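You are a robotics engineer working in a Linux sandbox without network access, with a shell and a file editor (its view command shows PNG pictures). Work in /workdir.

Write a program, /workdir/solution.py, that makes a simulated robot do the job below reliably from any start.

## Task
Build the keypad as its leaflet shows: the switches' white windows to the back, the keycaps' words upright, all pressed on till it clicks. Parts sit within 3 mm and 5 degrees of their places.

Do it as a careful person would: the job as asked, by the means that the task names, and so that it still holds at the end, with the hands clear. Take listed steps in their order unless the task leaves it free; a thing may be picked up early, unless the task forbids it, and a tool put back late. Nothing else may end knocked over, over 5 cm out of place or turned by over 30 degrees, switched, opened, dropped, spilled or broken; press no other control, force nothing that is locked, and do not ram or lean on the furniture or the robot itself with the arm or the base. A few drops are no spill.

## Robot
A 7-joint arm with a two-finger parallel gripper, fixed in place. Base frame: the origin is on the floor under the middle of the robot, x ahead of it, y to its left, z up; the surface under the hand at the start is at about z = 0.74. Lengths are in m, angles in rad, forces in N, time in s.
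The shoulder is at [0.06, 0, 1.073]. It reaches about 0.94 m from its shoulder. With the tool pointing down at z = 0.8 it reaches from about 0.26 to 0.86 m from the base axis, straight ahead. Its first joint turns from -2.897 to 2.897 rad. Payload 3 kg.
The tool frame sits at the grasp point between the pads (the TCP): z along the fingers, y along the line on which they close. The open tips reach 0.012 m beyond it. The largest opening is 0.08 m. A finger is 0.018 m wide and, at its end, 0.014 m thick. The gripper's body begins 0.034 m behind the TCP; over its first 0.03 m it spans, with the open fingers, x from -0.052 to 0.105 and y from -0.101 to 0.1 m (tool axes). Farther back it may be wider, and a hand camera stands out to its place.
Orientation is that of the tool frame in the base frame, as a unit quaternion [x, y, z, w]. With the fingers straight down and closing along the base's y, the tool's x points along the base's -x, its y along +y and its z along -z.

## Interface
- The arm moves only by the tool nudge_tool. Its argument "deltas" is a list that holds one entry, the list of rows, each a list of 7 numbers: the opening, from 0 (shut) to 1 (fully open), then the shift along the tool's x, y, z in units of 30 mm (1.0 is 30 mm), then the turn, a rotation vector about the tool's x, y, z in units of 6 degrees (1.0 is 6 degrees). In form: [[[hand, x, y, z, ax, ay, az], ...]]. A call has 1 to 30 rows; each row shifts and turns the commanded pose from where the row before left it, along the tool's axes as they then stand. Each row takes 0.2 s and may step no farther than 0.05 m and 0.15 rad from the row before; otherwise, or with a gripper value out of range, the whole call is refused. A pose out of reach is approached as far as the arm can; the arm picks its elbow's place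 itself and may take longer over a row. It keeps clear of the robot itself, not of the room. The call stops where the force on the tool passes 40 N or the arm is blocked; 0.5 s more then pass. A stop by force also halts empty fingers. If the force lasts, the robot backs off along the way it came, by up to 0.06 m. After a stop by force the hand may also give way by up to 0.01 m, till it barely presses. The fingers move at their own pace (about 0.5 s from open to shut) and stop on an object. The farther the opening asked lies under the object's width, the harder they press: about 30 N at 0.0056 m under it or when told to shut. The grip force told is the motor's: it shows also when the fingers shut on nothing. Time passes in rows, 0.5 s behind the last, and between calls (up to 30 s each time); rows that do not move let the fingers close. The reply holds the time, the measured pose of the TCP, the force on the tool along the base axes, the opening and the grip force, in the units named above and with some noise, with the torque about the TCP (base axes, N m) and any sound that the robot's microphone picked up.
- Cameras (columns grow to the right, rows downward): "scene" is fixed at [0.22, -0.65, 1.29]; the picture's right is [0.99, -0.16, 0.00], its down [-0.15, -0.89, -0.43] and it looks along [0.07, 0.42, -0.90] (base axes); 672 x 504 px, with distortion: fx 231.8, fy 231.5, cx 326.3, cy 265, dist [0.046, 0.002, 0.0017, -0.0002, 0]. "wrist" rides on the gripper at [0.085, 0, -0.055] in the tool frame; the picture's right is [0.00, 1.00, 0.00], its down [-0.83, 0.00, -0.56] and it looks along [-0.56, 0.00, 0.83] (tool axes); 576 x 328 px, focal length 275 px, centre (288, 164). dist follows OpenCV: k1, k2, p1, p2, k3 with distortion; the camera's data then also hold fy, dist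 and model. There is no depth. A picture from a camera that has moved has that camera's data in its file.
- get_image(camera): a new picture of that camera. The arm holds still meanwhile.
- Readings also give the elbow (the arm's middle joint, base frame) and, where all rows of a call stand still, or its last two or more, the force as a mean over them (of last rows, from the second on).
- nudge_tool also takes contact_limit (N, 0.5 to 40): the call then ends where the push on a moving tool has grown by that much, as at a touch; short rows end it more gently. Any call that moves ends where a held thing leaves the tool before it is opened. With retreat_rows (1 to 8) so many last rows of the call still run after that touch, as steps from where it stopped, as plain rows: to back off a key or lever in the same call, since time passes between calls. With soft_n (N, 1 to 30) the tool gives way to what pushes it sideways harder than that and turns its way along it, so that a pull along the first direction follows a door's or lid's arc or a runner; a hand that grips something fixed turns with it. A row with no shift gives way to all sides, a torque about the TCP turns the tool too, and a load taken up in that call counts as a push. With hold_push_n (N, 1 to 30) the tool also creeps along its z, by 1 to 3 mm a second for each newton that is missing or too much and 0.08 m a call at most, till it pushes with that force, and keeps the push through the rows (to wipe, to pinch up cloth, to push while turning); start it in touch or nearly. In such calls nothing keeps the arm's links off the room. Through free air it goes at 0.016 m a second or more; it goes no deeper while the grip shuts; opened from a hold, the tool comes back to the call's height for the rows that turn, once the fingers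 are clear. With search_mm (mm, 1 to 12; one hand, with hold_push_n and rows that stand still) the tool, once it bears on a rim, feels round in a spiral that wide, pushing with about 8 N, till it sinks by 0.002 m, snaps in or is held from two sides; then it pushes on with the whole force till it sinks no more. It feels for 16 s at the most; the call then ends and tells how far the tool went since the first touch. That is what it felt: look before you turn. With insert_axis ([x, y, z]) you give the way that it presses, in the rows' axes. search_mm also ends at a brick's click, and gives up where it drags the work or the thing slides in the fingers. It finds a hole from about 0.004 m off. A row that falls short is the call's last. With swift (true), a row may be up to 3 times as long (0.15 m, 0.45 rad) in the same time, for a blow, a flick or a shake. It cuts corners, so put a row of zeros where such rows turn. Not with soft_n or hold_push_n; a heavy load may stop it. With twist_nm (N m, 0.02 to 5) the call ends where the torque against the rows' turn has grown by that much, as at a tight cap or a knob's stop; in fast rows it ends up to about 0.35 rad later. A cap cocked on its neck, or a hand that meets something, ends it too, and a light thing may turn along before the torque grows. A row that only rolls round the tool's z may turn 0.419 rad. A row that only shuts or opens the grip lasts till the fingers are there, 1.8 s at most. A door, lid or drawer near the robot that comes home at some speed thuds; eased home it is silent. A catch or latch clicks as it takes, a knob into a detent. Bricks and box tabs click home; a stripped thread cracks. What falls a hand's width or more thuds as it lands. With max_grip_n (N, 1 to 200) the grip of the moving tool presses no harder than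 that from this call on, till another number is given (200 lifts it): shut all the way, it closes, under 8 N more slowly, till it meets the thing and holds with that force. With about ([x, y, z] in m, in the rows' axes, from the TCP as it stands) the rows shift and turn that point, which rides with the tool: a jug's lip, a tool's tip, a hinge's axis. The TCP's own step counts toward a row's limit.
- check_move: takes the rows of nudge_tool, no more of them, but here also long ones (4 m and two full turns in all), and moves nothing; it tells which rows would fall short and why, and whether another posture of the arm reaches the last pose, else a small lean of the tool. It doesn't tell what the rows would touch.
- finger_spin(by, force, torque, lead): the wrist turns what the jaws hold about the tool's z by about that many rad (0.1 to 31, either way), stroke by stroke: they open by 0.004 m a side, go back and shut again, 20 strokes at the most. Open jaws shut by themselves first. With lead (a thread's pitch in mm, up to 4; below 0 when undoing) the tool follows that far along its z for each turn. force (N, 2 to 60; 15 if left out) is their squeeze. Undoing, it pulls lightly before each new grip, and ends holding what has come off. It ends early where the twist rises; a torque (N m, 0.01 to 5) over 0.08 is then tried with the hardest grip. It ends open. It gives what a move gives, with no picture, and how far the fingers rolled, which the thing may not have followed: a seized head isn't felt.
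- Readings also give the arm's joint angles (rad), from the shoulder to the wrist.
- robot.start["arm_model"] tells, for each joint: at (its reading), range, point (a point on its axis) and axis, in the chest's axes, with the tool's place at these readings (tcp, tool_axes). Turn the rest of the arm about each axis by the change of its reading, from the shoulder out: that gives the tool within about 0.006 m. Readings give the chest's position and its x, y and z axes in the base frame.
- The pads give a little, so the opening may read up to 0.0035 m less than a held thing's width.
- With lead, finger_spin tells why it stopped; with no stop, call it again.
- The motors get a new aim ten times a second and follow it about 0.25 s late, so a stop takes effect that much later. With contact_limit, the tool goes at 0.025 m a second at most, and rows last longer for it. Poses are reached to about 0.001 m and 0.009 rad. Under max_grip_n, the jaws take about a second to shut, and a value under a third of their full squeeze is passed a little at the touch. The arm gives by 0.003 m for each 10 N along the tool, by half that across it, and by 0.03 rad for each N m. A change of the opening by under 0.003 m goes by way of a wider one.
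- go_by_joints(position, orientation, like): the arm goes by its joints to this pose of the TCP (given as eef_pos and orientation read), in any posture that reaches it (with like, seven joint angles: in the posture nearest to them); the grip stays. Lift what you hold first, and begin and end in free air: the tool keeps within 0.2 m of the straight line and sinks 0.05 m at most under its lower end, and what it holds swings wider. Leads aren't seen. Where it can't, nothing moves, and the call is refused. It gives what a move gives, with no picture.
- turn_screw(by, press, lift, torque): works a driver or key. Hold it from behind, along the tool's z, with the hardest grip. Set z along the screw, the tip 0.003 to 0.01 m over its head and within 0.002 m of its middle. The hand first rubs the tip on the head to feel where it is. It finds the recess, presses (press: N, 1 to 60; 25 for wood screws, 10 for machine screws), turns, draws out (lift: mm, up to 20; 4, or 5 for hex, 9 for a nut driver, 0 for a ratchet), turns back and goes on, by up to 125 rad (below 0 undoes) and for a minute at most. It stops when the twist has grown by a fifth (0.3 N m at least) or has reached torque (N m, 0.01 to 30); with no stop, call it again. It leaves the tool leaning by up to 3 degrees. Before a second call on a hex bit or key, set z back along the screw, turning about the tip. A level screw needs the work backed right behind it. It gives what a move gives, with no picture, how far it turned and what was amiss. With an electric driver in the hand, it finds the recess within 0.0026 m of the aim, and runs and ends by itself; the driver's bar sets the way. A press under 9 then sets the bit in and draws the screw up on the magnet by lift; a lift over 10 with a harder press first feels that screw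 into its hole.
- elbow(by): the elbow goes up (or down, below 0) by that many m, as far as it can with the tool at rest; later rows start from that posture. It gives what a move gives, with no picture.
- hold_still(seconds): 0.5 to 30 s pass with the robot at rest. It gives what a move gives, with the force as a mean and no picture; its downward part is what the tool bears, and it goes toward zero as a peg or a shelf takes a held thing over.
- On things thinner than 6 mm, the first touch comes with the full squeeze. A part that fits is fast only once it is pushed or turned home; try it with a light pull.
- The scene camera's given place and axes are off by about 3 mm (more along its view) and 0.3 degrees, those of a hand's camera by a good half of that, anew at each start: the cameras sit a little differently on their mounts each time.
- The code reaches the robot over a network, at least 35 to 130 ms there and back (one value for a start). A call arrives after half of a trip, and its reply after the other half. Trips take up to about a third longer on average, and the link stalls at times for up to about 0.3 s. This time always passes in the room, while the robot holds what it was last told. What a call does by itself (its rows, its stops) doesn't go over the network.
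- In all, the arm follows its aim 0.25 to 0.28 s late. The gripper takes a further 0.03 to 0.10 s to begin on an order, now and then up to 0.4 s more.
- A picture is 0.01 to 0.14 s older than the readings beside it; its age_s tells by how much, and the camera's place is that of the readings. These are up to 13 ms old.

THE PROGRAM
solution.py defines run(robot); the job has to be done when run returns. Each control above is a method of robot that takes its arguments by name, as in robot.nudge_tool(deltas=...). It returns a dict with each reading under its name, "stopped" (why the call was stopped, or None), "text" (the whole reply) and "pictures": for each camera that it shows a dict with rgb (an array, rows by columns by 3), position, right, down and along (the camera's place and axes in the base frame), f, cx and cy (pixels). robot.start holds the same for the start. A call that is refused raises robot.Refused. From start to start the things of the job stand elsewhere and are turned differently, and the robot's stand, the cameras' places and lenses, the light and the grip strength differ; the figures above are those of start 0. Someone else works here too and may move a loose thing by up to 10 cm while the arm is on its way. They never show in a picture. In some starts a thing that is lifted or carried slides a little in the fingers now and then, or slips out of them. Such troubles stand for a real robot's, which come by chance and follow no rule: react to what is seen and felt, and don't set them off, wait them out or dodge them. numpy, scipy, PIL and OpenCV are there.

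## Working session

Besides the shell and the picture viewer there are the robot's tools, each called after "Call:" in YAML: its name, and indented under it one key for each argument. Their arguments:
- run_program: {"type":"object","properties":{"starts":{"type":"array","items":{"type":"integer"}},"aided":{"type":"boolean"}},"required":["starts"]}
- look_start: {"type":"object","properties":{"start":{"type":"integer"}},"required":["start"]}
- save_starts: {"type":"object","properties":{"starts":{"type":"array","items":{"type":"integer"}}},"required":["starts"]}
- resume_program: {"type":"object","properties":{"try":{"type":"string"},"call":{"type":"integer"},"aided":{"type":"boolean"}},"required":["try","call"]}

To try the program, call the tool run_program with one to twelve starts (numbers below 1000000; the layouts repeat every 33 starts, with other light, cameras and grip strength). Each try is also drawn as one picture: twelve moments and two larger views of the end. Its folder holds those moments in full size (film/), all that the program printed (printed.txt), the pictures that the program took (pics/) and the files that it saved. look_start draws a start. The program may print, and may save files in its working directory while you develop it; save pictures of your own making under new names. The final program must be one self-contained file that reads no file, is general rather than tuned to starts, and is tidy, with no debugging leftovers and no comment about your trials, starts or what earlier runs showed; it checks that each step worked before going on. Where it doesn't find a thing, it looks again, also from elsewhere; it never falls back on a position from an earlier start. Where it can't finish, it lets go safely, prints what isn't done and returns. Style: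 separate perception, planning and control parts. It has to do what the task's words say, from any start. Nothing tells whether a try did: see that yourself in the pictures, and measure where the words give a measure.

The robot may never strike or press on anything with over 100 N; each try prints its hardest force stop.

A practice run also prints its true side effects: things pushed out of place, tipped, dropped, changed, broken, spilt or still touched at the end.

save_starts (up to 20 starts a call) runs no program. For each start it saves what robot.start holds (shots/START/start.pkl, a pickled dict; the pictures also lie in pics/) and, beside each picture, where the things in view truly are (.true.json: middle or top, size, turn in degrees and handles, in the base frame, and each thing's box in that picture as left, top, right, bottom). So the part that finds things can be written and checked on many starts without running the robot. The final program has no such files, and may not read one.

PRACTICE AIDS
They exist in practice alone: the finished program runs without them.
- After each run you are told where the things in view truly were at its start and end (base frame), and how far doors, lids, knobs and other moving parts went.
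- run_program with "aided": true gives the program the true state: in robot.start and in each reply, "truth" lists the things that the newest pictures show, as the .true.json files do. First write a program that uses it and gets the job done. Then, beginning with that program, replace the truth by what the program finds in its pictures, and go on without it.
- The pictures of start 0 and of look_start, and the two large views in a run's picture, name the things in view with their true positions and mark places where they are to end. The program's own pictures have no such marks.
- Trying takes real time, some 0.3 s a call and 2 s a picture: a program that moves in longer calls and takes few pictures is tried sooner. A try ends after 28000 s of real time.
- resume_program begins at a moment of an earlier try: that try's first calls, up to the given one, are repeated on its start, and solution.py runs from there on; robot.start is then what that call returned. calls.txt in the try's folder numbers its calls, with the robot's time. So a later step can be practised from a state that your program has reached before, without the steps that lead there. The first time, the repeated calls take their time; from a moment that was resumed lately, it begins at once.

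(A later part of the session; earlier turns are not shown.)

```bash
cd /workdir; cat src/50_arm.py; cat src/41_plan.py
```

```text
# ======================================================================================
# Control
# ======================================================================================

class Mishap(Exception):
    """Something did not go as planned; the step may be tried again."""


STILL = np.zeros(6)


class Arm:
    """Moves the tool and keeps the newest readings."""

    ROW_SHIFT, ROW_TURN, ROWS = 0.03, 6 * DEG, 30

    def __init__(self, robot):
        self.robot = robot
        self.kinematics = Kinematics(robot.start)
        self.camera = Camera()
        self.hand = 1.0
        self.sounds = ""
        self.take(robot.start)
        self.aim = self.pose              # the commanded pose, round which friction scatters the true one

    def call(self, control, **arguments):
        try:
            return getattr(self.robot, control)(**arguments)
        except self.robot.Refused as refusal:
            raise Mishap(f"the robot refused a call ({refusal})") from None

    def take(self, reply):
        self.pose = pose_of(reply["eef_pos"], Rotation.from_quat(reply["orientation"]).as_matrix())
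        self.joints, self.width = np.array(reply["joint angles"]), reply["width"]
        self.force = np.array(reply.get("mean force", reply["force"]))
        self.sounds += str(reply.get("heard", ""))
        return reply

    @property
    def clicked(self):
        """Whether something has snapped home since the sounds were cleared, and not come off again."""
        return self.sounds.rfind("snap") > self.sounds.rfind("pop")

    def steps(self, steps, **options):
        """Makes steps in the tool's own axes; returns whether none was stopped."""
        for first in range(0, len(steps), self.ROWS):
            chunk = np.array(steps[first:first + self.ROWS])
            rows = np.c_[np.full(len(chunk), self.hand), chunk[:, :3] / self.ROW_SHIFT, chunk[:, 3:] / self.ROW_TURN]
            stopped = self.take(self.call("nudge_tool", deltas=[rows.tolist()], **options))["stopped"]
            self.aim = self.pose if stopped or "hold_push_n" in options else reduce(stepped, chunk, self.aim)
            if stopped:
                return False
            if np.linalg.norm(self.force) < 1.5:
                lag = step_between(self.aim, self.pose)
                self.aim = stepped(self.aim, lag * (0.2 + 0.8 * ramp(np.linalg.norm(lag[:3]), 1.3 * MM, 2.5 * MM)))
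        return True

    def through(self, poses, stride=0.04, swing=0.13, rest=0, **options):
        """Goes in straight lines through poses, with one stride or one for each, then stands still for some rows."""
        steps, last = [], self.aim
        for pose, longest in zip(poses, np.broadcast_to(stride, len(poses))):
            whole = step_between(last, pose)
            count = int(max(np.linalg.norm(whole[:3]) / longest, np.linalg.norm(whole[3:]) / swing)) + 1
            path = [stepped(last, whole * k / count) for k in range(count + 1)]
            steps += [step_between(*pair) for pair in itertools.pairwise(path)]
            last = pose
        return self.steps(steps + [STILL] * rest, **options)

    def settle(self, pose, within=0.4 * MM, tries=5):
        """Corrects the last fraction of a millimetre."""
        for _ in range(tries):
            error = step_between(self.pose, pose)
            if np.abs(error[:3]).max() < within and np.abs(error[3:]).max() < within / 0.06:
                break
            self.through([pose], rest=1)

    def travel(self, relief, target, load=np.zeros((0, 3))):
        """Goes to a pose by a route that keeps the hand and its load clear of the relief."""
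        points = np.vstack([hand_points(max(self.width, self.hand * FULL_OPENING)), load])
        route = plan_route(self.kinematics, relief, self.pose, target, points)
        if route is None:
            raise Mishap("there is no free way for the arm")
        if not self.through(route, rest=2):
            raise Mishap("the arm was stopped on its way")
        self.settle(target, 3 * MM, 2)
        if np.linalg.norm(self.pose[:3, 3] - target[:3, 3]) > 6 * MM:
            raise Mishap("the arm fell short")

    def straighten(self, relief):
        """Swings the elbow back upright where it has drifted aside and there is room to do so."""
        pose = plan_straightening(self.kinematics, relief, self.pose, self.joints) if abs(self.joints[2]) > 0.55 else None
        if pose is not None:
            with suppress(Mishap):
                self.take(self.call("go_by_joints", position=pose[:3, 3].tolist(), like=self.kinematics.solve(pose)[0][0].tolist(),
                                    orientation=Rotation.from_matrix(pose[:3, :3]).as_quat().tolist()))
                self.aim = self.pose

    def feel_to(self, pose, limit):
        """Goes slowly towards a pose, slowest at the end; returns whether it got there without meeting anything."""
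        while True:
            left = np.linalg.norm(self.pose[:3, 3] - pose[:3, 3])
            brink = shifted(pose, (self.aim - pose)[:3, 3] * 6 * MM / max(left, 6 * MM))
            if self.through([brink, pose], (2.5 * MM, 1.05 * MM), contact_limit=limit):
                return True
            if np.linalg.norm(self.pose[:3, 3] - pose[:3, 3]) > left - 1 * MM or np.linalg.norm(self.force) > limit:
                return False

    def move_by(self, offset, stride=0.01, **options):
        return self.through([shifted(self.aim, offset)], stride, **options)

    def open_to(self, opening):
        """Sets the opening that the fingers take on with the next move."""
        self.hand = float(np.clip(opening / FULL_OPENING, 0, 1))

    def set_opening(self, opening, **options):
        self.open_to(opening)
        self.steps([STILL], **options)

    def weigh(self):
        self.take(self.call("hold_still", seconds=10))
        return -self.force[2]

    def picture(self, camera="wrist"):
        return View(self.call("get_image", camera=camera)["pictures"][camera], self.width, self.camera)


class Relief:
    """The height of whatever stands on the bench, on a grid round the keypad's first place."""

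    CELL, HALF = 1 * MM, 750

    def __init__(self, frame, height):
        self.frame, self.heights = frame, np.full((2 * self.HALF,) * 2, height, np.float32)

    def cells(self, points):
        local = apply(inverse(self.frame), points)[..., :2]
        return np.clip(np.rint(local / self.CELL).astype(int) + self.HALF, 0, 2 * self.HALF - 1)

    def window(self, points, margin):
        """The slices of the grid that hold some points, and the places of their cells."""
        cells, margin = self.cells(points).reshape(-1, 2), int(margin / self.CELL)
        slices = tuple(map(slice, np.maximum(cells.min(0) - margin, 0), np.minimum(cells.max(0) + margin + 1, 2 * self.HALF)))
        return slices, apply(self.frame, np.stack([*((np.mgrid[slices] - self.HALF) * self.CELL), 0 * self.heights[slices]], -1))

    def under(self, points):
        return self.heights[tuple(np.moveaxis(self.cells(points), -1, 0))]

    def copy(self, least=0.0):
        return Relief(self.frame, np.maximum(self.heights, least))

    def add(self, shape, pose, margin=1 * MM):
        """Raises the relief to a shape at its pose, grown by a margin."""
        slices, places = self.window(apply(pose, shape.corners), margin)
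        above = places.reshape(-1, 3) + Z
        tops = above[:, 2] - np.concatenate([shape.cast(eyes, -pose[2:3, :3])[0] for eyes in
                                             np.array_split(apply(inverse(pose), above), 1 + len(above) // 4000)])
        tops = ndimage.maximum_filter(tops.reshape(places.shape[:2]), 2 * int(margin / self.CELL) + 1)
        self.heights[slices] = np.maximum(self.heights[slices], tops)
        return self

    def gaps(self, poses, points):
        """For each pose of the tool: how far the lowest of its points stays above the relief."""
        poses = np.reshape(poses, (-1, 4, 4))
        points = points @ poses[:, :3, :3].mT + poses[:, None, :3, 3]
        return (points[..., 2] - self.under(points)).min(1)


def viewpoint(target, facing, slant, height, pitch=0.0):
    """The tool's pose from which the camera, at a height over a target, sees it at a slant from the plumb."""
    axes = tool_down(facing) @ turn(Y * pitch)
    eye = target + turn(Z * facing) @ (-height * np.tan(slant), 0, height)
    return pose_of(eye - axes @ GIVEN_MOUNT[:3, 3], axes)


def plan_view(kinematics, relief, place, small, facings):
    """A pose for a close look at a place, from another side than those already used; None if there is none."""
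    outward, poses, costs = heading(place - kinematics.shoulder), [], []
    heights, best_slant = ((0.122, 0.15, 0.19), 32 if facings else 16) if small else ((0.2, 0.25), 28)
    for twist, slant, height, pitch in itertools.product(range(-105, 196, 15), (16, 28, 36, 44, 52), heights, (0, -12, -24)):
        if slant + pitch < 45:
            poses.append(viewpoint(place, outward + twist * DEG, slant * DEG, height, pitch * DEG))
            apart = min((abs(wrapped(outward + twist * DEG - facing)) for facing in facings), default=np.pi) / DEG
            costs.append(abs(slant - best_slant) / 10 - pitch / 12 + height / 0.03 + abs(twist) / 90 + max(80 - apart, 0) / 15)
    poses = np.array(poses)[np.argsort(costs)]
    poses = poses[relief.gaps(poses, hand_points(FULL_OPENING)) > 3 * MM]
    for first in range(0, len(poses), 200):
        reached = kinematics.solve(poses[first:first + 200])[1]
        if reached.any():
            return poses[first + reached.argmax()]
    return None


def plan_last_look(keypad, seated, small):
    """The tool's pose beside the keypad, turned as at a seat, from which the camera sees both the seat and the held part."""
    if not small:
        return shifted(seated, 0.11 * Z - 0.125 * keypad[:3, 1])
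    pose = shifted(seated, 40 * MM * Z - 45 * MM * seated[:3, 0])
    back = apply(inverse(keypad), pose[:3, 3])[1]
    return shifted(pose, (np.copysign(65 * MM, back) - back) * keypad[:3, 1])


def plan_route(kinematics, relief, start, end, points):
    """Poses that lead up from one pose, along clear of the relief and down to another; None if there are none."""
    tops = [shifted(pose, Z * np.clip(2 * MM - gap, 0, 0.07)) for pose, gap in zip((start, end), relief.gaps([start, end], points))]
    least = min(2 * MM, *relief.gaps(tops, points)) - 1 * MM
    best = (np.inf, None)
    for farthest, rise in ((1, 0), (1, 0.015), (1, 0.04), (0.72, 0.015), (0.66, 0.04), (0.58, 0.08), (0.5, 0.14)):
        vias = [kinematics.from_polar(bearing, min(distance, farthest), height + rise, *rest)
                for bearing, distance, height, *rest in map(kinematics.polar, tops)]
        stops = [tops[0], *vias, tops[1]] if rise else tops
        poses = np.array([pose for pair in itertools.pairwise(stops) for pose in kinematics.sweep(*pair)[1:]])
        if best[0] and relief.gaps(poses, points).min() >= least:
            strained = np.count_nonzero(~kinematics.solve(poses)[1][:-1])
            best = min(best, (strained, [tops[0], *poses, end]), key=lambda pair: pair[0])
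    return best[1]


def plan_straightening(kinematics, relief, pose, joints):
    """A pose to which the arm can swing by its joints, clear of the relief, to get its elbow upright; None if there is none."""
    bearing, distance, height, *rest = kinematics.polar(pose)
    for farthest, rise in ((1, 0.03), (0.65, 0.08), (0.5, 0.15)):
        target = kinematics.from_polar(bearing, min(distance, farthest), min(height + rise, 1.05), *rest)
        upright, fits = kinematics.solve(target)
        if fits[0] and relief.gaps(kinematics.forward(np.linspace(joints, upright[0], 20))[0], hand_points(FULL_OPENING)).min() > 0:
            return target
    return None


@dataclass
class Grasp:
    hold: Hold
    grip: np.ndarray                  # the tool in the hold's frame, once the pads have squared the part up
    tool: np.ndarray                  # the tool in the room, as the fingers close
    opening: float
    mounts: bool                      # whether the part can go straight to its seat


def both_ways(*values):
    return np.array([0, *(sign * value for value in values for sign in (1, -1))], float)


def best_rest(kind, hold, grip):
    """The turn about the closing line at which a part is best set down with the hand clear of the bench, and its cost."""
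    corners, hand = apply(inverse(hold.frame), kind.shape.corners), apply(grip, REST_POINTS)
    for tilt, cost in kind.rests.items():
        for angle in (tilt * DEG, -tilt * DEG):
            up = np.array([-np.sin(angle), 0, np.cos(angle)])
            if (hand @ up).min() > (corners @ up).min() + 0.5 * MM:
                return angle, cost
    return None, np.inf


def grips(kind, hold, pose):
    """The ways to lay the pads on a hold whose frame is at a pose: (cost, grip, whether it mounts the part)."""
    aside = np.arange(-12, 13, 3) * MM if hold.length < 0.02 else np.arange(-60, 61, 15) * MM
    for flip, pitch in itertools.product((0, np.pi), np.arange(-180, 180, 6) * DEG):
        axes = tool_down(flip) @ turn(Y * pitch)
        if (pose[:3, :3] @ axes)[2, 2] > -np.cos(52 * DEG):
            continue
        if pitch == 0 and (abs(pose[2, 1]) < np.sin(5 * DEG) or not kind.small):
            for offset, (rank, tips) in itertools.product(hold.places, enumerate(hold.tips)):
                yield abs(offset) / 0.012 + rank - 10, pose_of((offset, 0, tips + TIP), axes), True
        across, along = hold.face @ axes[:, 0], hold.face @ axes[:, 2]
        for offset, depth in itertools.product(aside, np.array([0, 1.5, 3, 4.5, 6, 8]) * MM):
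            under = hold.face[(np.abs(across - offset) < PAD_WIDTH / 2 - 0.5 * MM) & (along < depth - 0.5 * MM)]
            grip = pose_of(hold.middle + axes @ (offset, 0, depth - TIP), axes)
            if len(under) >= 8 and depth - (under @ axes[:, 2]).min() > 1.6 * MM and grip[2, 3] + TIP * axes[2, 2] - abs(axes[2, 0]) * PAD_WIDTH / 2 > hold.deepest:
                lopsided = abs(under[:, 0].mean()) / (0.2 * hold.length) + np.linalg.norm(hold.frame[:3, 3]) / 0.04
                yield (2 * max(1 - len(under) / 36, 0) + lopsided + 0.5 * abs(offset) / aside.max()
                       + best_rest(kind, hold, grip)[1]), grip, False


def grasp_options(kind, hold, pose):
    """Grasps by a hold, also such that meet the part askew or off its middle and right it as they shut: (cost, grasp)."""
    frame = pose @ hold.frame
    ways = [way for way in grips(kind, hold, frame) if way[0] < np.inf]
    wide, boxy = hold.width > 0.03, kind.small and kind.folds == 4
    rolls = both_ways(2, 4, 5.5) if wide else both_ways(6, 12, 18) if kind.small else both_ways(6)
    skews, slides = both_ways(10, 20) if boxy else both_ways(), both_ways(4, 8.5) if wide else both_ways()
    for roll, skew, slide in itertools.product(rolls * DEG, skews * DEG, slides * MM):
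        lean = frame @ turned(X * roll + Z * skew, hold.middle) @ pose_of(Y * slide)
        deeper = pose_of(Z * (hold.width / 2 + abs(slide)) * abs(np.sin(roll)))
        spread = hold.width + hold.length * abs(np.sin(skew)) + 2 * abs(slide)
        awkward = abs(roll) / (5 * DEG) + abs(skew) / (8 * DEG) + abs(slide) / (4 * MM)
        if abs(lean[2, 1]) > np.sin(24 * DEG) or abs(roll) > 7 * DEG and abs(lean[2, 1]) > abs(frame[2, 1]):
            continue
        for cost, grip, mounts in ways:
            if not (mounts and (roll or skew)):
                tool = lean @ grip @ deeper
                cost += awkward + np.arccos(min(-tool[2, 2], 1)) / (40 * DEG)
                for margin, penalty in ((7 * MM, 0), (4 * MM, 1)):
                    if spread + margin <= FULL_OPENING:
                        yield cost + penalty, Grasp(hold, grip @ deeper, tool, spread + margin, mounts)


def plan_grasp(kinematics, relief, kind, pose, seat, failed=()):
    """The best grasp that the arm reaches with the hand clear of the relief, if possible unlike failed ones; None if there is none."""
    options = sorted((option for hold in kind.holds for option in grasp_options(kind, hold, pose)), key=lambda option: option[0])
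    best = (25, None)
    for first in range(0, len(options), 1000):
        if options[first][0] > best[0]:
            break
        costs, grasps = map(np.array, zip(*options[first:first + 1000]))
        tools, openings = np.array([grasp.tool for grasp in grasps]), np.array([grasp.opening for grasp in grasps])
        costs[~kinematics.within_reach(tools)] = np.inf
        for tool in failed:
            costs += 8 * ((np.linalg.norm(tools[:, :3, 3] - tool[:3, 3], axis=1) < 6 * MM) & (np.abs(tools[:, :3, 1] @ tool[:3, 1]) > 0.97))
        for opening in np.unique(openings):
            alike = np.flatnonzero((openings == opening) & (costs < best[0]))
            if len(alike):
                gaps = relief.gaps(tools[alike], hand_points(opening, grasps[alike[0]].hold.width))
                costs[alike] += np.where(gaps < 0.5 * MM, np.inf, 2 * ramp(gaps, 2 * MM, 0.5 * MM))
        for index in np.array_split(np.argsort(costs), 10):
            index = index[costs[index] < best[0]]
            if len(index):
                seated = [seat @ grasp.grip if grasp.mounts else grasp.tool for grasp in grasps[index]]
                index = index[kinematics.solve(tools[index])[1] & kinematics.solve(seated)[1]]
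            if len(index):
                best = (costs[index[0]], grasps[index[0]])
    return best[1]


def best_stroke(kinematics, relief, kind, pose):
    """The shift along the bench that best brings a part within reach and away from other things."""
    corners, inward = apply(pose, kind.shape.corners), unit((kinematics.shoulder - pose[:3, 3]) * (1, 1, 0))
    ring = pose[:3, 3] + np.c_[circle(2 * kind.radius + 0.03, count=36), np.zeros(36)]

    def drawback(stroke):
        blocked = ramp(relief.under(corners + stroke).max() - corners[:, 2].min(), 1 * MM, 4 * MM)
        crowded = np.mean(relief.under(ring + stroke) > corners[:, 2].min() + 3 * MM)
        return 2 * blocked + 4 * crowded + max(np.hypot(*(pose[:3, 3] + stroke - kinematics.shoulder)[:2]) - 0.72, 0) / 0.01

    return min((turn(Z * angle * DEG) @ inward * (0.02 if kind.small else 0.028) for angle in range(0, 360, 20)), key=drawback)


def plan_drag(kinematics, relief, kind, pose):
    """The poses between which the shut fingertips, bearing on a part's top, draw it aside; None if there are none."""
    outward, stroke = heading(pose[:3, 3] - kinematics.shoulder), best_stroke(kinematics, relief, kind, pose)
    top = np.r_[pose[:2, 3], apply(pose, kind.shape.corners)[:, 2].max()] if kind.small else pose[:3, 3] - stroke / 2
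    ends = np.array([(x, y, TIP) for x in np.array([-0.5, 0.5]) * PAD_WIDTH for y in (-FINGER_THICKNESS, FINGER_THICKNESS)])
    ways = itertools.product(np.arange(5, 51, 5) * DEG, both_ways(15, 30, 45, 60, 75, 90) * DEG, np.arange(0, 360, 15) * DEG)
    axes = np.array([turn(Z * (outward + side)) @ turn(-Y * lean) @ tool_down(twist) for lean, side, twist in
                     sorted(ways, key=lambda way: way[0] + 0.3 * abs(way[1]) + 0.6 * abs(np.sin(2 * way[2])))])
    levels = axes[:, 2] @ ends.T
    starts = np.array([pose_of(top - rotation @ ends[level < level.min() + 0.1 * MM].mean(0), rotation) for rotation, level in zip(axes, levels)])
    for offset in (0 * Z, 10 * MM * Z, stroke):
        poses = pose_of(offset) @ starts
        starts = starts[kinematics.within_reach(poses) & (relief.gaps(poses, hand_points(0)) > -1 * MM)]
        if not len(starts):
            return None
    good = kinematics.solve(pose_of(10 * MM * Z) @ starts)[1] & kinematics.solve(starts)[1] & kinematics.solve(pose_of(stroke) @ starts)[1]
    return (starts[good.argmax()], shifted(starts[good.argmax()], stroke)) if good.any() else None


def prising(hold, grip, share=1.0):
    """The tool's move, in its own frame, that levers a held board up about the end with the socket."""
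    return inverse(hold.frame @ grip) @ turned(-Y * share * 32 * DEG, SOCKET_END) @ hold.frame @ grip


def plan_set_down(kinematics, relief, kind, hold, grip, prise=False):
    """The tool's pose for setting a held part down on free bench, turned as on the keypad; None if there is none."""
    hand = hand_points(hold.width + 6 * MM, hold.width)
    rest = turned(Y * (best_rest(kind, hold, grip)[0] or 0)) @ inverse(hold.frame) @ pose_of(-SOCKET_END * prise / 2)
    rest[2, 3] -= min(lowest(kind.shape, rest), apply(rest @ hold.frame @ grip, hand)[:, 2].min() - 0.5 * MM)
    rest[:2, 3] -= inverse(hold.frame)[:2, 3] * (not kind.small)
    slices, places = relief.window(apply(relief.frame, [(-0.45, -0.3, 0), (0.3, 0.15, 0)]), 0)
    room = ndimage.distance_transform_edt(np.pad(relief.heights[slices] < BENCH + 2 * MM, 1))[1:-1, 1:-1] * relief.CELL
    places, room = places[::15, ::15].reshape(-1, 3), room[::15, ::15].ravel()
    needed = 0.03 if kind.small else 0.14 if prise else 0.1
    costs = (np.abs(np.linalg.norm((places - kinematics.shoulder)[:, :2], axis=1) - 0.52) / 0.05
             + np.linalg.norm(places - relief.frame[:3, 3], axis=1) / 0.15
             + 8 * ramp(room, needed + 0.025, needed / 2) + 2 * ramp(room, 0.12, 0.05))
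    yaws = heading(relief.frame[:3, 0]) + heading(hold.frame[:3, 0]) + np.array(sorted(range(-180, 180, 15), key=abs)) * DEG
    corners = apply(inverse(hold.frame @ grip), kind.shape.corners)
    for place in places[np.argsort(costs)[:150:3]]:
        tools = np.array([pose_of(place, turn(Z * yaw)) @ rest @ hold.frame @ grip for yaw in yaws])
        good = relief.gaps(tools, corners) > -1 * MM
        for poses in [tools, tools @ prising(hold, grip)][:1 + prise]:
            good &= kinematics.solve(poses)[1] & (relief.gaps(poses, hand) > 0)
        if good.any():
            return tools[good.argmax()]
    return None
```

```bash
cd /workdir; cat dev/trace.py dev/resume.py dev/exp_head.py dev/build.sh; cat src/42_place.py
```

```text
# ---- development trace ----
import time as _time, pickle as _pickle, traceback as _tb
np.set_printoptions(suppress=True, linewidth=200, precision=2)
_jl = open('joints.txt', 'w', buffering=1); _log = open('log.txt', 'w', buffering=1); _S = dict(n=0, pic=0, clock=0, t0=_time.time(), scout=None, kp={}, calls=[])
def L(*a): print('[%4d %4.0fs p%d]' % (_S['n'], _S['clock'], _S['pic']), *a, file=_log)
def fmt(p): return '%s yaw %.1f tilt %.1f' % (np.round(p[:3, 3] * 1e3, 1), heading(p[:3, 0]) / DEG, tilt_of(p) / DEG)
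class Spy:
    def __init__(s, robot): s.r = robot; s.start = robot.start; s.Refused = robot.Refused
    def __getattr__(s, k):
        def f(**kw):
            r = getattr(s.r, k)(**kw); _S['n'] += 1; _S['clock'] = r.get('clock', _S['clock']); _S['pic'] += kw.get('camera') == 'wrist'
            if 'width' in r: _S['calls'].append((k, kw, {a: b for a, b in r.items() if a not in ('pictures', 'text')})); _S['last'] = r; print(_S['n'], k, len(kw.get('deltas', [[]])[0]), r['clock'], r['eef_pos'], r['joint angles'], r['elbow'], r['width'], r['force'], file=_jl)
            if r.get('heard'): L('   HEARD', r['heard'], r['eef_pos'])
            if 'search_mm' in kw: L('   SEARCH', r['eef_pos'], r['force'], ' | '.join(l for l in r['text'].split('\n') if l.split(':')[0] not in ('clock','eef_pos','orientation','force','mean force','ft_torque','width','grip_force','joint angles','elbow','chest position','chest axes') and not l.startswith('joints allow'))[:300])
            elif r['stopped']: L('   stopped', r['stopped'][:110], r['eef_pos'], r['force'])
            elif 'short' in r['text']: L('   TEXT', [l for l in r['text'].split('\n') if 'short' in l], r.get('joint angles'))
            elif 'force' in r and np.linalg.norm(r['force']) > 9: L('   FORCE', r['eef_pos'], r['force'])
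            if _S.get('verbose') and k != 'get_image': _S['verbose'](r)
            return r
        return f
def wrap(owner, name, after=None, before=None):
    g = globals() if owner is None else None
    old = g[name] if g else getattr(owner, name)
    def new(*a, **k):
        if before: before(*a, **k)
        r = old(*a, **k)
        if after: after(r, *a, **k)
        return r
    if g: g[name] = new
    else: setattr(owner, name, new)
_views = {}
def _pic(v, arm, *a):
    if a: return
    v.no = _S['pic']; _views[v.no] = (v.tool, arm.width); _S['scout'] and _S['kp'].update({v.no: (_S['scout'].place.keypad, _S['scout'].place.done)})
wrap(Arm, 'picture', _pic)
def _fit(r, shape, pose, views, *a, **k):
    import sys
    who = sys._getframe(2).f_code.co_name
    if who in ('pick', 'follow_keypad', 'regard_held', 'fit_at_seat'):
        L('  fit', who, [v.no for v in views], 'score %.2f' % r.score, 'moved', step_between(pose, r.pose) * [1e3, 1e3, 1e3, 57.3, 57.3, 57.3])
wrap(None, 'fit_shape', _fit)
def _conv(r, kind, fit, views):
    o = overlap(kind, fit.pose[None], views)
    L('  seen', kind.name, [v.no for v in views], fmt(fit.pose), 'edge %.2f ov %.2f' % (fit.score, o[0][0] / o[1][0]), 'word %.2f' % word_match(kind.word, fit.pose, views) if kind.word else 'bore %.2f' % bore_match(fit.pose, views) if kind is KNOB_KIND else '', 'belief %.2f' % r)
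wrap(None, 'conviction', _conv)
wrap(None, 'refind', lambda r, shape, pose, *a: L('  refind %.2f' % r.score, fmt(r.pose), step_between(pose, r.pose) * [1e3, 1e3, 1e3, 57.3, 57.3, 57.3]))
wrap(None, 'find_base', lambda r, *a: L('  find_base %.2f' % r.score, fmt(r.pose)))
wrap(Scout, 'examine', lambda r, s, kind, lead, least, *a: (r is None and L('  nothing at', lead * 1e3), a and L('  STRAY lead', apply(inverse(s.place.keypad), lead) * 1e3, 'found' if r else 'not found')))
wrap(Scout, 'take_stock', lambda r, s: (L('survey', [v.no for v in s.overview], 'keypad', fmt(s.place.keypad), 'leaflet', fmt(inverse(s.place.frame) @ s.place.leaflet)), _S.update(scout=s),
     cv2.imwrite('relief%d.png' % _S['pic'], cv2.applyColorMap(np.uint8(np.clip((s.place.obstacles().heights.T[::-2, ::2] - BENCH) * 5000, 0, 255)), cv2.COLORMAP_VIRIDIS))))
def _grasp(g, kin, relief, kind, pose, seat, *a):
    if g is None: L('  NO GRASP')
    else: L('  grasp', 'MOUNTS' if g.mounts else 'rest %.0f' % ((best_rest(kind, g.hold, g.grip)[0] or 0) / DEG), 'hold', kind.holds.index(g.hold), 'r %.3f' % kin.polar(g.tool)[1], 'twist %.0f lean %.0f pitch %.0f askew %.0f open %.1f' % (kin.polar(g.tool)[3] / DEG, 180 - tilt_of(g.tool) / DEG, 180 - tilt_of(g.grip) / DEG, np.linalg.norm(step_between(pose @ g.hold.frame @ g.grip, g.tool)[3:]) / DEG, (g.opening - g.hold.width) * 1e3), 'tip', apply(g.grip, (0, 0, TIP))[[0, 2]] * 1e3)
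    if g is None or not g.mounts:
        sl, _ = relief.window(pose[:3, 3], 0.3); _pickle.dump((relief.frame, sl, relief.heights[sl].astype(np.float32), kind.name, pose, seat), open('plan%d.pkl' % _S['n'], 'wb'))
wrap(None, 'plan_grasp', _grasp)
wrap(Fitter, 'mount', before=lambda s, step: L('STEP', step.name, 'real %.0f' % (_time.time() - _S['t0'])))
wrap(Fitter, 'pick', lambda r, s, sighting, grasp: L('  picked w %.1f' % (s.arm.width * 1e3), 'off', (s.held.grip - grasp.grip)[:3, 3] * 1e3))
wrap(Fitter, 'let_go', before=lambda s: L('  let go', fmt(s.arm.pose), 'F', s.arm.force))
wrap(Fitter, 'press', lambda r, s, step: L('  PRESSED', s.arm.clicked))
wrap(Scout, 'shows_in_seat', lambda r, s, step: s.close_ups and L('  INSEAT', r))
wrap(Arm, 'weigh', lambda r, s: L('  WEIGHT %.2f' % r))
def _share(r, *a):
    import sys
    if sys._getframe(2).f_code.co_name == 'pick': L('  share %.2f' % r)
wrap(None, 'share_shown', _share)
wrap(Fitter, 'drag', before=lambda s, g: L('  DRAG'))
wrap(None, 'rise_of', lambda r, step, keypad, count, views: L('  seated', step.name, '%.1f' % (r * 1e3), 'ov %.2f' % np.divide(*overlap(step.kind, (keypad @ step.seat)[None], views))[0], 'kp', fmt(keypad)))
def _creep0(s, target, *a):
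    _S['rows'] = []; R = s.place.keypad[:3, :3]
    _S['verbose'] = lambda r: _S['rows'].append('%.1f,%.1f,%.1f(%.0f,%.0f,%.1f)' % (*((np.array(r['eef_pos']) - target[:3, 3]) @ R * 1e3), *(np.array(r.get('mean force', r['force'])) @ R)))
def _creep1(r, *a): _S['verbose'] = None; _S['rows'] and L('  creep', ' '.join(_S['rows']))
wrap(Fitter, 'creep', _creep1, _creep0)
_init = Mishap.__init__
def _mis(s, *a): r = _S['last']; L('MISHAP', *a, r['eef_pos'], 'w', r['width'], 'q', r['joint angles']); _init(s, *a)
Mishap.__init__ = _mis
_run = run
def run(robot):
    try: _run(Spy(robot))
    except Exception: L(_tb.format_exc()); print(_tb.format_exc()[-900:])
    L('END real %.0f' % (_time.time() - _S['t0']))
    s = _S['scout']
    if s: _pickle.dump(dict(calls=_S['calls'], kp=_S['kp'], views=_views, mount=s.arm.camera.mount, grey=s.arm.camera.grey, cream=s.arm.camera.cream, keypad=s.place.keypad, frame=s.place.frame, leaflet=s.place.leaflet, done=s.place.done), open('state.pkl', 'wb'))
def _lg0(s): _S['lean'] = s.arm.pose; _S['rows'] = []; R = s.place.keypad[:3, :3]; _S['verbose'] = lambda r: _S['rows'].append('%.1f,%.1f,%.1f(%.0f,%.0f,%.1f)w%.1f' % (*((np.array(r['eef_pos']) - _S['lean'][:3, 3]) @ R * 1e3), *(np.array(r.get('mean force', r['force'])) @ R), r['width'] * 1e3))
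def _lg1(r, s): _S['verbose'] = None; L('  released', ' '.join(_S['rows']))
wrap(Fitter, 'let_go', _lg1, _lg0)
"""python dev/resume.py RUN DONE [extra.py] -> solution.py that goes on from a moment of RUN with DONE steps done."""
import sys, glob, pickle, numpy as np
run, done = sys.argv[1], int(sys.argv[2])
st = pickle.load(open(f'/workdir/runs/{run}/state.pkl', 'rb'))
shot = pickle.load(open(f'/workdir/shots/{int(run.split("start")[1]) % 33}/start.pkl', 'rb'))
plain = lambda v: {k: plain(x) for k, x in v.items()} if isinstance(v, dict) else np.asarray(v).tolist() if isinstance(v, (np.ndarray, list, tuple)) else v
D = plain({k: st[k] for k in ('mount', 'grey', 'keypad', 'leaflet')}); D['cream'] = float(st['cream']); D['model'] = plain(shot['arm_model'])
src = ''.join(open(f).read() for f in sorted(glob.glob('/workdir/src/*.py')))
src += f'''
_D = {D!r}
_kin0 = Kinematics.__init__
Kinematics.__init__ = lambda s, start: _kin0(s, dict(start, arm_model=_D['model']))
def _bearings(self):
    c = self.arm.camera; c.mount, c.grey, c.cream = np.array(_D['mount']), np.array(_D['grey']), _D['cream']
    place = self.place = Workplace(np.array(_D['keypad'])); place.done = {done}
    self.look_over(); c.note_blur(self.overview)
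    place.note_floor(self.overview, place.bounds, 0); place.note_tall(np.array(_D['leaflet']))
    self.take_stock(); self.tidy = self.latest
Scout.get_bearings = _bearings
def assemble(fitter):
    fitter.scout.get_bearings()
    for index, step in list(enumerate(STEPS))[{done}:_STOP]:
        if not attempt(partial(fitter.mount, step), fitter, _TRIES):
            return [step.name for step in STEPS[index:]]
    return []
_STOP, _TRIES = None, 4
'''
src += open('/workdir/dev/trace.py').read()
for f in sys.argv[3:]: src += '\n' + open(f).read()
open('/workdir/solution.py', 'w').write(src)

np.set_printoptions(suppress=True, linewidth=200, precision=2)
class A(Arm):
    def __init__(s, robot, hand=0.0):
        s.robot = robot; s.camera = Camera(); s.hand = hand; s.sounds = ''; s.take(robot.start); s.aim = s.pose; s.p0 = s.pose[:3, 3].copy(); s.R = np.eye(3)
    def take(s, r):
        s.last = r; return Arm.take(s, r)
    def T(s, t=''):
        print('%-9s' % t, '%.1f' % s.last['clock'], (s.pose[:3, 3] - s.p0) @ s.R * 1e3, 'F', s.force @ s.R, 'w %.1f' % (s.width * 1e3), 'g', s.last['grip_force'], s.sounds); s.sounds = ''
cd /workdir; cat src/*.py > solution.py; [ "$1" = final ] || cat dev/trace.py >> solution.py
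python -m py_compile solution.py && rm -rf __pycache__ && wc -l solution.py


class Workplace:
    """What is known of the bench: the keypad and its progress, the floor round it and what stands tall."""

    TRAVEL_LEVEL = BENCH + 55 * MM

    def __init__(self, keypad):
        self.keypad, self.done = keypad, 0
        self.frame = pose_of((*keypad[:2, 3], BENCH), keypad[:3, :3])
        self.bounds = apply(self.frame, [(-0.7, -0.36, 0), (0.6, 0.5, 0)])
        self.floor = Relief(self.frame, BENCH + CLUTTER_HEIGHT)
        self.tall = Relief(self.frame, BENCH)
        self.leaflet = None

    @property
    def fixtures(self):
        return [(keypad_shape(self.done), self.keypad)] + [(LEAFLET, self.leaflet)] * (self.leaflet is not None)

    def seat(self, step):
        return self.keypad @ step.seat

    def is_fitted(self, pose):
        """Whether a pose is that of a small part already put in."""
        return any(step.kind.small and np.linalg.norm((self.seat(step) - pose)[:3, 3]) < 6 * MM for step in STEPS[:self.done])

    def is_walled(self, point):
        """Whether a point is over the leaflet or over something else that stands tall."""
        return self.tall.under(point) > BENCH + LOW_CLUTTER + 1 * MM

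    def is_outlying(self, point):
        """Whether a point may be beyond the edge of the bench."""
        return self.tall.under(point) > BENCH + LOW_CLUTTER / 2

    def is_aside(self, point):
        """Whether a point is so far to the right that what lies there may belong to the next workplace."""
        return apply(inverse(self.frame), point)[0] > 0.3

    def note_floor(self, views, points, margin, without=()):
        """Brings the floor round some points up to date."""
        slices, places = self.floor.window(points, margin)
        heights = floor_heights(views, places, [*without, self.fixtures[0]])
        self.floor.heights[slices] = np.where(np.isnan(heights), self.floor.heights[slices], heights)

    def note_tall(self, leaflet):
        """Keeps the hand off the leaflet, off whatever stands in line with it, and off walls beside the bench."""
        self.leaflet = leaflet
        slices, places = self.floor.window(apply(self.frame, [(-1, -1, 0), (1, 1, 0)]), 0)
        covered = self.floor.heights > BENCH + 1 * MM
        wide = cv2.morphologyEx(np.uint8(covered), cv2.MORPH_OPEN, np.ones((70, 70))) > 0
        behind = apply(inverse(leaflet), places)[..., 1]
        regions = ndimage.label(wide)[0]
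        self.tall.heights[wide] = BENCH + np.maximum(behind * LEAFLET_SLOPE, LOW_CLUTTER * (regions == regions[0, 0]))[wide]
        shown = np.flatnonzero((self.floor.heights < BENCH + 1 * MM).sum(1) > 30)
        self.tall.heights[:shown[0]] = self.tall.heights[shown[-1]:] = BENCH + 1
        self.tall.add(LEAFLET, leaflet, 1 * MM)

    def obstacles(self, clutter=CLUTTER_HEIGHT):
        """The relief of everything, with things of unknown height taken to be so high."""
        floor = np.where(self.floor.heights > BENCH + CLUTTER_HEIGHT - 1 * MM, BENCH + clutter, self.floor.heights)
        return self.tall.copy(floor).add(*self.fixtures[0])

    def airspace(self):
        return self.tall.copy(self.TRAVEL_LEVEL)
```

```bash
cd /workdir; cat src/55_scout.py; grep -n "def rise_of" -B22 -A25 src/32_parts.py
```

```text
@dataclass
class Sighting:
    kind: Kind
    fit: Fit
    views: list


class Scout:
    """Takes the camera round to find the keypad and the parts."""

    SURVEY = [(0.17, -0.26, 15), (-0.04, -0.26, 15), (-0.24, -0.24, 15), (-0.24, -0.02, 0), (-0.04, -0.02, 0), (0.17, -0.02, 0)]
    AROUND_KEYPAD = [(90, 10, 0.17, 25), (0, 34, 0.15, 0), (90, 40, 0.13, 0), (180, 34, 0.15, 0), (180, 10, 0.17, 25)]
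    AT_KEYPAD = [(90, 38, 0.125, 0), (90, 8, 0.15, 20), (90, 22, 0.135, 0)]

    def __init__(self, arm):
        self.arm, self.kinematics = arm, arm.kinematics
        self.place = None
        self.overview, self.close_ups, self.leads = [], [], {}
        self.latest = self.tidy = None        # the keypad's pose and views of it: the newest, and those of the last finished step
        self.other_ways = itertools.cycle([(0.1, -0.08, 60), (-0.12, 0.05, 120), (0, 0.05, 90)])

    def look_from(self, pose):
        self.arm.straighten(self.place.airspace())
        self.arm.open_to(FULL_OPENING)
        self.arm.travel(self.place.airspace(), pose)
        return self.arm.picture()

    def look_at(self, target, facing, slant, height, pitch=0.0):
        """A view of a target from as near to a facing (against the keypad's x) as the arm manages; all angles in degrees."""
        facings = heading(self.place.keypad[:3, 0]) + (facing + np.array([0, 15, -15, 30, -30, 50, -50, 75, -75])) * DEG
        poses = np.array([viewpoint(target, facing, slant * DEG, height, pitch * DEG) for facing in facings])
        good = self.kinematics.solve(poses)[1] & (self.place.airspace().gaps(poses, hand_points(FULL_OPENING)) > 0)
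        return [self.look_from(poses[good.argmax()])] if good.any() else []

    def seek_keypad(self, shape):
        """Looks down on the bench from high above till the keypad shows; goes gently, as there may be walls."""
        middle, best = bench_bearing(self.arm.picture("scene"), self.kinematics.shoulder), Fit(np.eye(4))
        for distance, height in ((0.42, 1.02), (0.34, 1.02), (0.52, 1.06)):
            for bearing in middle + np.array([0, -20, 20, -40]) * DEG:
                target = self.kinematics.from_polar(bearing, distance, height, 0, 0, 0)
                self.arm.through(self.kinematics.sweep(self.arm.pose, target), rest=3, contact_limit=6)
                fit = find_base(self.arm.picture(), shape)
                if fit.score > best.score and np.hypot(*fit.pose[:2, 3]) < 0.85:
                    best = fit
                if best.score > 0.62:
                    return best.pose
            if best.score > 0.5:
                return best.pose
        raise Mishap("the keypad's base is not to be seen")

    def look_over(self, right=0.0, back=0.0, facing=90):
        """Takes a new overview of the bench."""
        self.overview = [view for x, y, pitch in self.SURVEY
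                         for view in self.look_at(apply(self.place.frame, (x + right, y + back, 0)), facing, 0, 0.29, pitch)]
        self.leads = {}

    def look_at_keypad(self, specs):
        return [view for spec in specs for view in self.look_at(self.place.keypad[:3, 3], *spec)]

    def get_bearings(self):
        """Finds the base, calibrates the camera on it and surveys the bench."""
        camera = self.arm.camera
        camera.mount = GIVEN_MOUNT
        self.place = Workplace(self.seek_keypad(BASE))
        views = self.look_at_keypad(self.AROUND_KEYPAD)
        if not views:
            raise Mishap("the base is out of reach")
        camera.note_blur(views)
        fit = refind(BASE, self.place.keypad, views, np.repeat([2 * MM, 3e-3], 3))
        if fit.score < 0.55:
            raise Mishap("the base does not show where it was seen")
        place = self.place = Workplace(fit.pose)
        self.look_over()
        camera.note_colours(self.overview[:3], self.overview[-3:])
        place.note_floor(self.overview, place.bounds, 0)
        place.note_tall(find_leaflet(self.overview[3:], place.frame))
        self.take_stock()
        self.tidy = self.latest

    def take_stock(self):
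        """Checks where the keypad is, and marks what is known in the newest views."""
        place = self.place
        views = self.look_at_keypad(self.AT_KEYPAD[:2])
        if not self.follow_keypad(views, place.done):
            self.regain_keypad(views)
            views = self.look_at_keypad(self.AT_KEYPAD[:2])
        for view in self.overview:
            view.ignored = view.covered(place.fixtures)
        self.latest, self.close_ups = (place.keypad, views), []
        if self.tidy:
            for view, earlier in zip(views, self.tidy[1]):
                view.ignored = ~changes(view, place.keypad, earlier, self.tidy[0])
                self.close_ups.append(view)

    def survey(self, *way):
        self.look_over(*way)
        self.take_stock()
        self.place.note_floor(self.overview, self.place.bounds, 0)

    def note_progress(self):
        self.place.done += 1
        if not STEPS[self.place.done - 1].kind.small:
            with suppress(Mishap):
                self.survey()
        self.tidy, self.close_ups = self.latest, []

    def follow_keypad(self, views, count, least_change=0.0, hiding=()):
        """Brings the pose of the keypad, so many steps on, up to date; returns whether the views show it."""
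        place = self.place
        if not views:
            return False
        fit = fit_shape(keypad_shape(count), place.keypad, views, (6, 4, 3, 2, 1.5), ON_LEVEL, hiding=hiding)
        change = np.linalg.norm(step_between(place.keypad, fit.pose)[[0, 1, 5]] * (1, 1, 0.07))
        shown = fit.score > 0.3 + 0.1 * ramp(change, 0.7 * MM, 2 * MM)
        if shown and change > least_change:
            place.keypad = fit.pose
        return shown

    def regain_keypad(self, views):
        """Finds the keypad again if it has been moved; if it is only covered, its pose stays."""
        place, shape = self.place, keypad_shape(self.place.done)
        rough = [fit for fit in (find_base(view, shape) for view in views + self.overview)
                 if fit.score > 0.3 and np.linalg.norm(fit.pose[:3, 3] - place.keypad[:3, 3]) < 0.2]
        for pose in [fit.pose for fit in sorted(rough, key=lambda fit: -fit.score)[:3]] + [place.keypad]:
            views = self.look_at(pose[:3, 3], *self.AT_KEYPAD[2])
            fit = refind(shape, pose, views) if views else Fit(pose)
            if fit.score > 0.48:
                place.keypad = fit.pose
                return

    def inspect(self, steps, count):
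        """Looks at the keypad, so many steps on, from more sides if in doubt; returns how far some steps' parts are from home."""
        views, rises = [], np.full(len(steps), np.inf)
        for specs in (self.AT_KEYPAD[:2], self.AT_KEYPAD[2:]):
            views += self.look_at_keypad(specs)
            if self.follow_keypad(views, count):
                rises = np.array([rise_of(step, self.place.keypad, count, views) for step in steps])
                if (rises < SEAT_PLAY).all():
                    break
        self.latest = self.place.keypad, views
        return rises

    def shows_in_seat(self, step):
        """Whether the last survey showed the next step's part standing in its seat, turned the right way."""
        fit = self.close_ups and fit_at_seat(step, self.place.keypad, self.place.done + 1, self.close_ups)
        return bool(fit) and conviction(step.kind, fit, self.close_ups) > 0.6

    def leads_for(self, kind):
        """The places, likeliest first, at which the last survey showed something like a part of this kind."""
        if kind not in self.leads:
            grid = level_grid(self.place.frame, (-0.56, 0.4), (-0.34, 0.4), kind.radius / 5)
            found = spots(kind, self.overview, grid, np.array([6, 11, 16]) * MM)
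            leads = [spot for strength, spot in found if strength > 0.1 and not self.place.is_walled(spot)]
            leads.sort(key=lambda spot: (self.place.is_aside(spot), kind.small and self.place.is_outlying(spot)))
            self.leads[kind] = leads[:sum(step.kind is kind for step in STEPS) + 4]
        return self.leads[kind]

    def examine(self, kind, lead, least_belief, close_ups=()):
        """Looks closely at a place from several sides, adding to close-ups of the keypad; a sighting if such a part lies there."""
        place, views, reach = self.place, list(close_ups), (3.5 if kind.small else 2.6) * kind.radius
        for last in (False, False, False, True)[bool(views):]:
            pose = plan_view(self.kinematics, place.airspace(), lead, kind.small, [heading(-view.tool[:3, 0]) for view in views])
            if pose is None:
                return None
            view = self.look_from(pose)
            view.ignored = view.covered(place.fixtures) & ~view.covered([(kind.envelope, pose_of(lead))] if close_ups else [])
            views.append(view)
            grid = level_grid(pose_of((*lead[:2], BENCH)), (-reach, reach), (-reach, reach), kind.radius / 10)
            rises = lead[2] - BENCH + (np.arange(-12, 13, 2) * MM if len(views) > 1 else np.zeros(1))
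            near = [(strength - 0.1 * np.hypot(*(spot - lead)[:2]) / kind.radius, spot)
                    for strength, spot in spots(kind, views, grid, np.maximum(rises, 4 * MM))]
            if not near:
                return None
            lead = max(near, key=lambda pair: pair[0])[1]
            if len(views) > 1:
                fit = locate(kind, views, lead, place.fixtures[:1])
                belief = -1 if place.is_fitted(fit.pose) else conviction(kind, fit, views)
                if belief > 1 or belief > least_belief and last and not place.is_aside(lead):
                    place.note_floor(views, fit.pose[:3, 3], kind.radius + 0.06, [(kind.shape, fit.pose)])
                    return Sighting(kind, fit, views)
                if belief < 0:
                    return None
        return None

    def find_stray(self, kind, least_belief):
        """A sighting of a part that has come to lie on or by the keypad since the last step was done."""
        views, self.close_ups = self.close_ups, []
        grid = level_grid(pose_of((*self.place.keypad[:2, 3], BENCH), self.place.keypad[:3, :3]), (-0.12, 0.12), (-0.07, 0.07), kind.radius / 10)
        sightings = (self.examine(kind, lead, least_belief, views) for _, lead in spots(kind, views, grid, np.arange(6, 58, 3) * MM)[:2])
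        return next(filter(None, sightings), None)

    def find(self, kind):
        """Follows the leads, and surveys the bench from elsewhere when they run out."""
        for again, least_belief in enumerate((0.6, 0.5, 0.35)):
            if again:
                self.survey(*next(self.other_ways))
            sighting, leads = self.find_stray(kind, least_belief), self.leads_for(kind)
            while leads and not sighting:
                sighting = self.examine(kind, leads.pop(0), least_belief)
            if sighting:
                return sighting
        raise Mishap(f"no {kind.name} is to be seen")

    def expect(self, kind, place):
        self.leads_for(kind).insert(0, place)
279-    if tilt_of(fit.pose) < 10 * DEG:
280-        own, *others = (merit(kind, Fit(pose, fit_shape(kind.shape, pose, views, (1.5,), FIXED).score), views)
281-                        for pose in variants(kind, fit.pose))
282-        signs.append(0.3 + (own - max(others, default=0)) / 0.05)
283-        if kind.word:
284-            signs.append((word_match(kind.word, fit.pose, views) - 0.35) / 0.25)
285-    elif kind is KNOB_KIND:
286-        signs.append((fit.score - 0.37) / 0.17)
287-    elif kind.double:
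288-        signs.append((fit.score - locate(kind.double, views, fit.pose[:3, 3]).score) / 0.08)
289-    return min(signs)
290-
291-
292-def fit_at_seat(step, keypad, count, views):
293-    """The fit of a step's part in or just over its seat on the keypad, so many steps on; None if it is not there."""
294-    others = [(other.kind.shape, keypad @ other.seat) for other in STEPS[:count] if other is not step and other.kind.small
295-              and np.linalg.norm((other.seat - step.seat)[:3, 3]) < 0.04 and other.seat[2, 3] >= step.seat[2, 3]]
296-    freedom = np.array([2e-4, 2e-4, 1, 0.02, 0.02, 0.02])
297-    fit = fit_shape(step.kind.shape, keypad @ step.seat, views, (6, 4, 3, 2, 1.5), freedom, hiding=others)
298-    return fit if fit.score > 0.28 and share_shown(step.kind, fit.pose, views) > 0.2 else None
299-
300-
301:def rise_of(step, keypad, count, views):
302-    """How far from the level of its seat the views show a step's part; infinite if it is not there."""
303-    fit = fit_at_seat(step, keypad, count, views)
304-    return abs(fit.pose[2, 3] - (keypad @ step.seat)[2, 3]) if fit else np.inf
```

```bash
cd /workdir; grep -E "STEP|picked|creep|HEARD|MISHAP|released|seated|SEARCH|PRESS" runs/068_start77/log.txt | cut -c1-420 | head -60; ls runs/068_start77; ls start0/pics
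```

```text
[  16 1127s p8] STEP blue keycap real 20
[  29 1169s p11]   picked w 17.0 off [ 0.27  0.   -0.29]
[  34 1180s p11]   released -0.2,-0.0,-0.2(0,0,0.1)w20.7 0.0,-0.6,24.2(0,1,0.4)w20.7
[  47 1209s p14]   picked w 17.4 off [0.12 0.   0.51]
[  61 1228s p15]   creep 0.1,0.6,2.7(1,0,0.3) 1.1,0.8,2.7(-1,1,0.0) 1.1,0.7,1.7(-0,-0,0.2) 1.2,0.3,1.1(-0,1,0.5) 1.1,0.5,0.6(-0,1,1.4)
[  64 1232s p15]   creep 1.0,0.5,0.4(-1,-0,2.9) 1.1,0.5,0.2(-1,-0,5.3) 0.9,0.4,0.1(0,-1,6.7)
[  66 1235s p15]   released -0.0,-0.0,0.5(0,-1,1.0)w21.3 -0.8,-0.3,22.9(0,0,0.0)w21.4
[  70 1242s p17]   seated blue keycap 0.6 ov 0.80 kp [ 559.9 -253.9  752. ] yaw -90.2 tilt 0.0
[  72 1252s p17]    HEARD snap [0.5433, -0.2657, 0.7981]
[  75 1257s p17]   PRESSED True
[  79 1264s p19]   seated blue keycap 0.2 ov 0.80 kp [ 559.7 -253.8  752. ] yaw -90.1 tilt 0.0
[  79 1264s p19] STEP yellow keycap real 107
[  89 1292s p22]   picked w 17.3 off [-0.4   0.    0.07]
[ 102 1311s p23]   creep 0.1,-0.1,2.5(1,1,0.9) 0.4,0.0,1.8(1,1,0.4) 0.2,0.0,1.4(2,1,1.9) 0.3,0.3,1.0(1,1,2.0)
[ 106 1316s p23]   creep 0.1,0.0,0.7(2,0,4.4) 0.3,0.0,0.6(1,-0,5.4) 0.3,0.0,0.6(0,-0,5.3) 0.1,-0.4,0.7(1,2,6.9)
[ 108 1320s p23]   released 0.2,0.5,0.7(0,-0,0.8)w20.2 -0.7,-1.3,22.2(-1,1,0.6)w20.2
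[ 112 1326s p25]   seated yellow keycap 1.9 ov 0.94 kp [ 560.2 -253.6  752. ] yaw -90.4 tilt 0.0
[ 114 1333s p26]   seated yellow keycap 1.9 ov 0.95 kp [ 560.3 -253.6  752. ] yaw -90.4 tilt 0.0
[ 116 1345s p26]    HEARD snap [0.5444, -0.2433, 0.7973]
[ 119 1350s p26]   PRESSED True
[ 123 1356s p28]   seated yellow keycap 0.4 ov 0.91 kp [ 560.3 -253.8  752. ] yaw -90.4 tilt 0.0
[ 123 1356s p28] STEP green keycap real 180
[ 136 1390s p31]   picked w 17.3 off [-0.66  0.   -0.64]
[ 147 1409s p32]   creep -0.1,-0.3,2.9(1,1,0.0) -0.1,-0.3,2.9(0,1,0.2) 0.2,-0.1,2.2(0,1,0.5) 0.4,-0.5,1.1(0,2,1.1) 0.4,-0.0,0.5(0,2,2.3)
[ 150 1413s p32]   creep 0.4,-0.0,0.2(0,1,3.0) 0.1,-0.0,0.1(1,1,5.0) 0.3,-0.0,-0.0(-0,-0,6.9)
[ 152 1416s p32]   released -0.5,1.0,1.1(-0,2,1.5)w20.6 0.2,-0.5,22.3(-0,-1,-0.0)w20.5
[ 156 1423s p34]   seated green keycap 1.4 ov 0.84 kp [ 561.7 -252.9  752. ] yaw -91.4 tilt 0.0
[ 158 1434s p34]    HEARD snap [0.5465, -0.2211, 0.7977]
[ 161 1439s p34]   PRESSED True
[ 165 1446s p36]   seated green keycap 0.4 ov 0.84 kp [ 561.9 -252.7  752. ] yaw -91.4 tilt 0.0
[ 165 1446s p36] STEP red keycap real 242
[ 176 1474s p39]   picked w 17.5 off [-0.16  0.    0.16]
[ 187 1491s p40]   creep -1.0,1.5,3.4(0,-0,-0.0) -0.1,1.1,2.7(1,-0,0.2) 0.1,0.8,1.2(0,-1,1.4) 0.3,0.7,0.7(0,-0,0.7)
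[ 191 1496s p40]   creep 0.3,0.6,0.4(0,0,1.7) 0.4,0.6,0.2(0,-0,2.2) 0.7,0.4,-0.3(-0,-1,4.5) 0.3,0.2,-0.5(0,-1,6.8)
[ 193 1500s p40]   released -0.2,-0.8,1.3(-0,-2,1.8)w23.0 -0.9,-0.4,23.3(1,-0,0.0)w21.4
[ 197 1506s p42]   seated red keycap 0.9 ov 0.92 kp [ 561.7 -252.8  752. ] yaw -91.4 tilt 0.0
[ 199 1518s p42]    HEARD snap [0.5469, -0.1989, 0.7975]
[ 202 1523s p42]   PRESSED True
[ 206 1530s p44]   seated red keycap 0.3 ov 0.93 kp [ 561.8 -253.   752. ] yaw -91.4 tilt 0.0
calls.txt
film
film.png
joints.txt
log.txt
pics
plan20.pkl
printed.txt
relief8.png
solution.py
state.pkl
000_scene.json
000_scene.png
000_wrist.json
000_wrist.png
```

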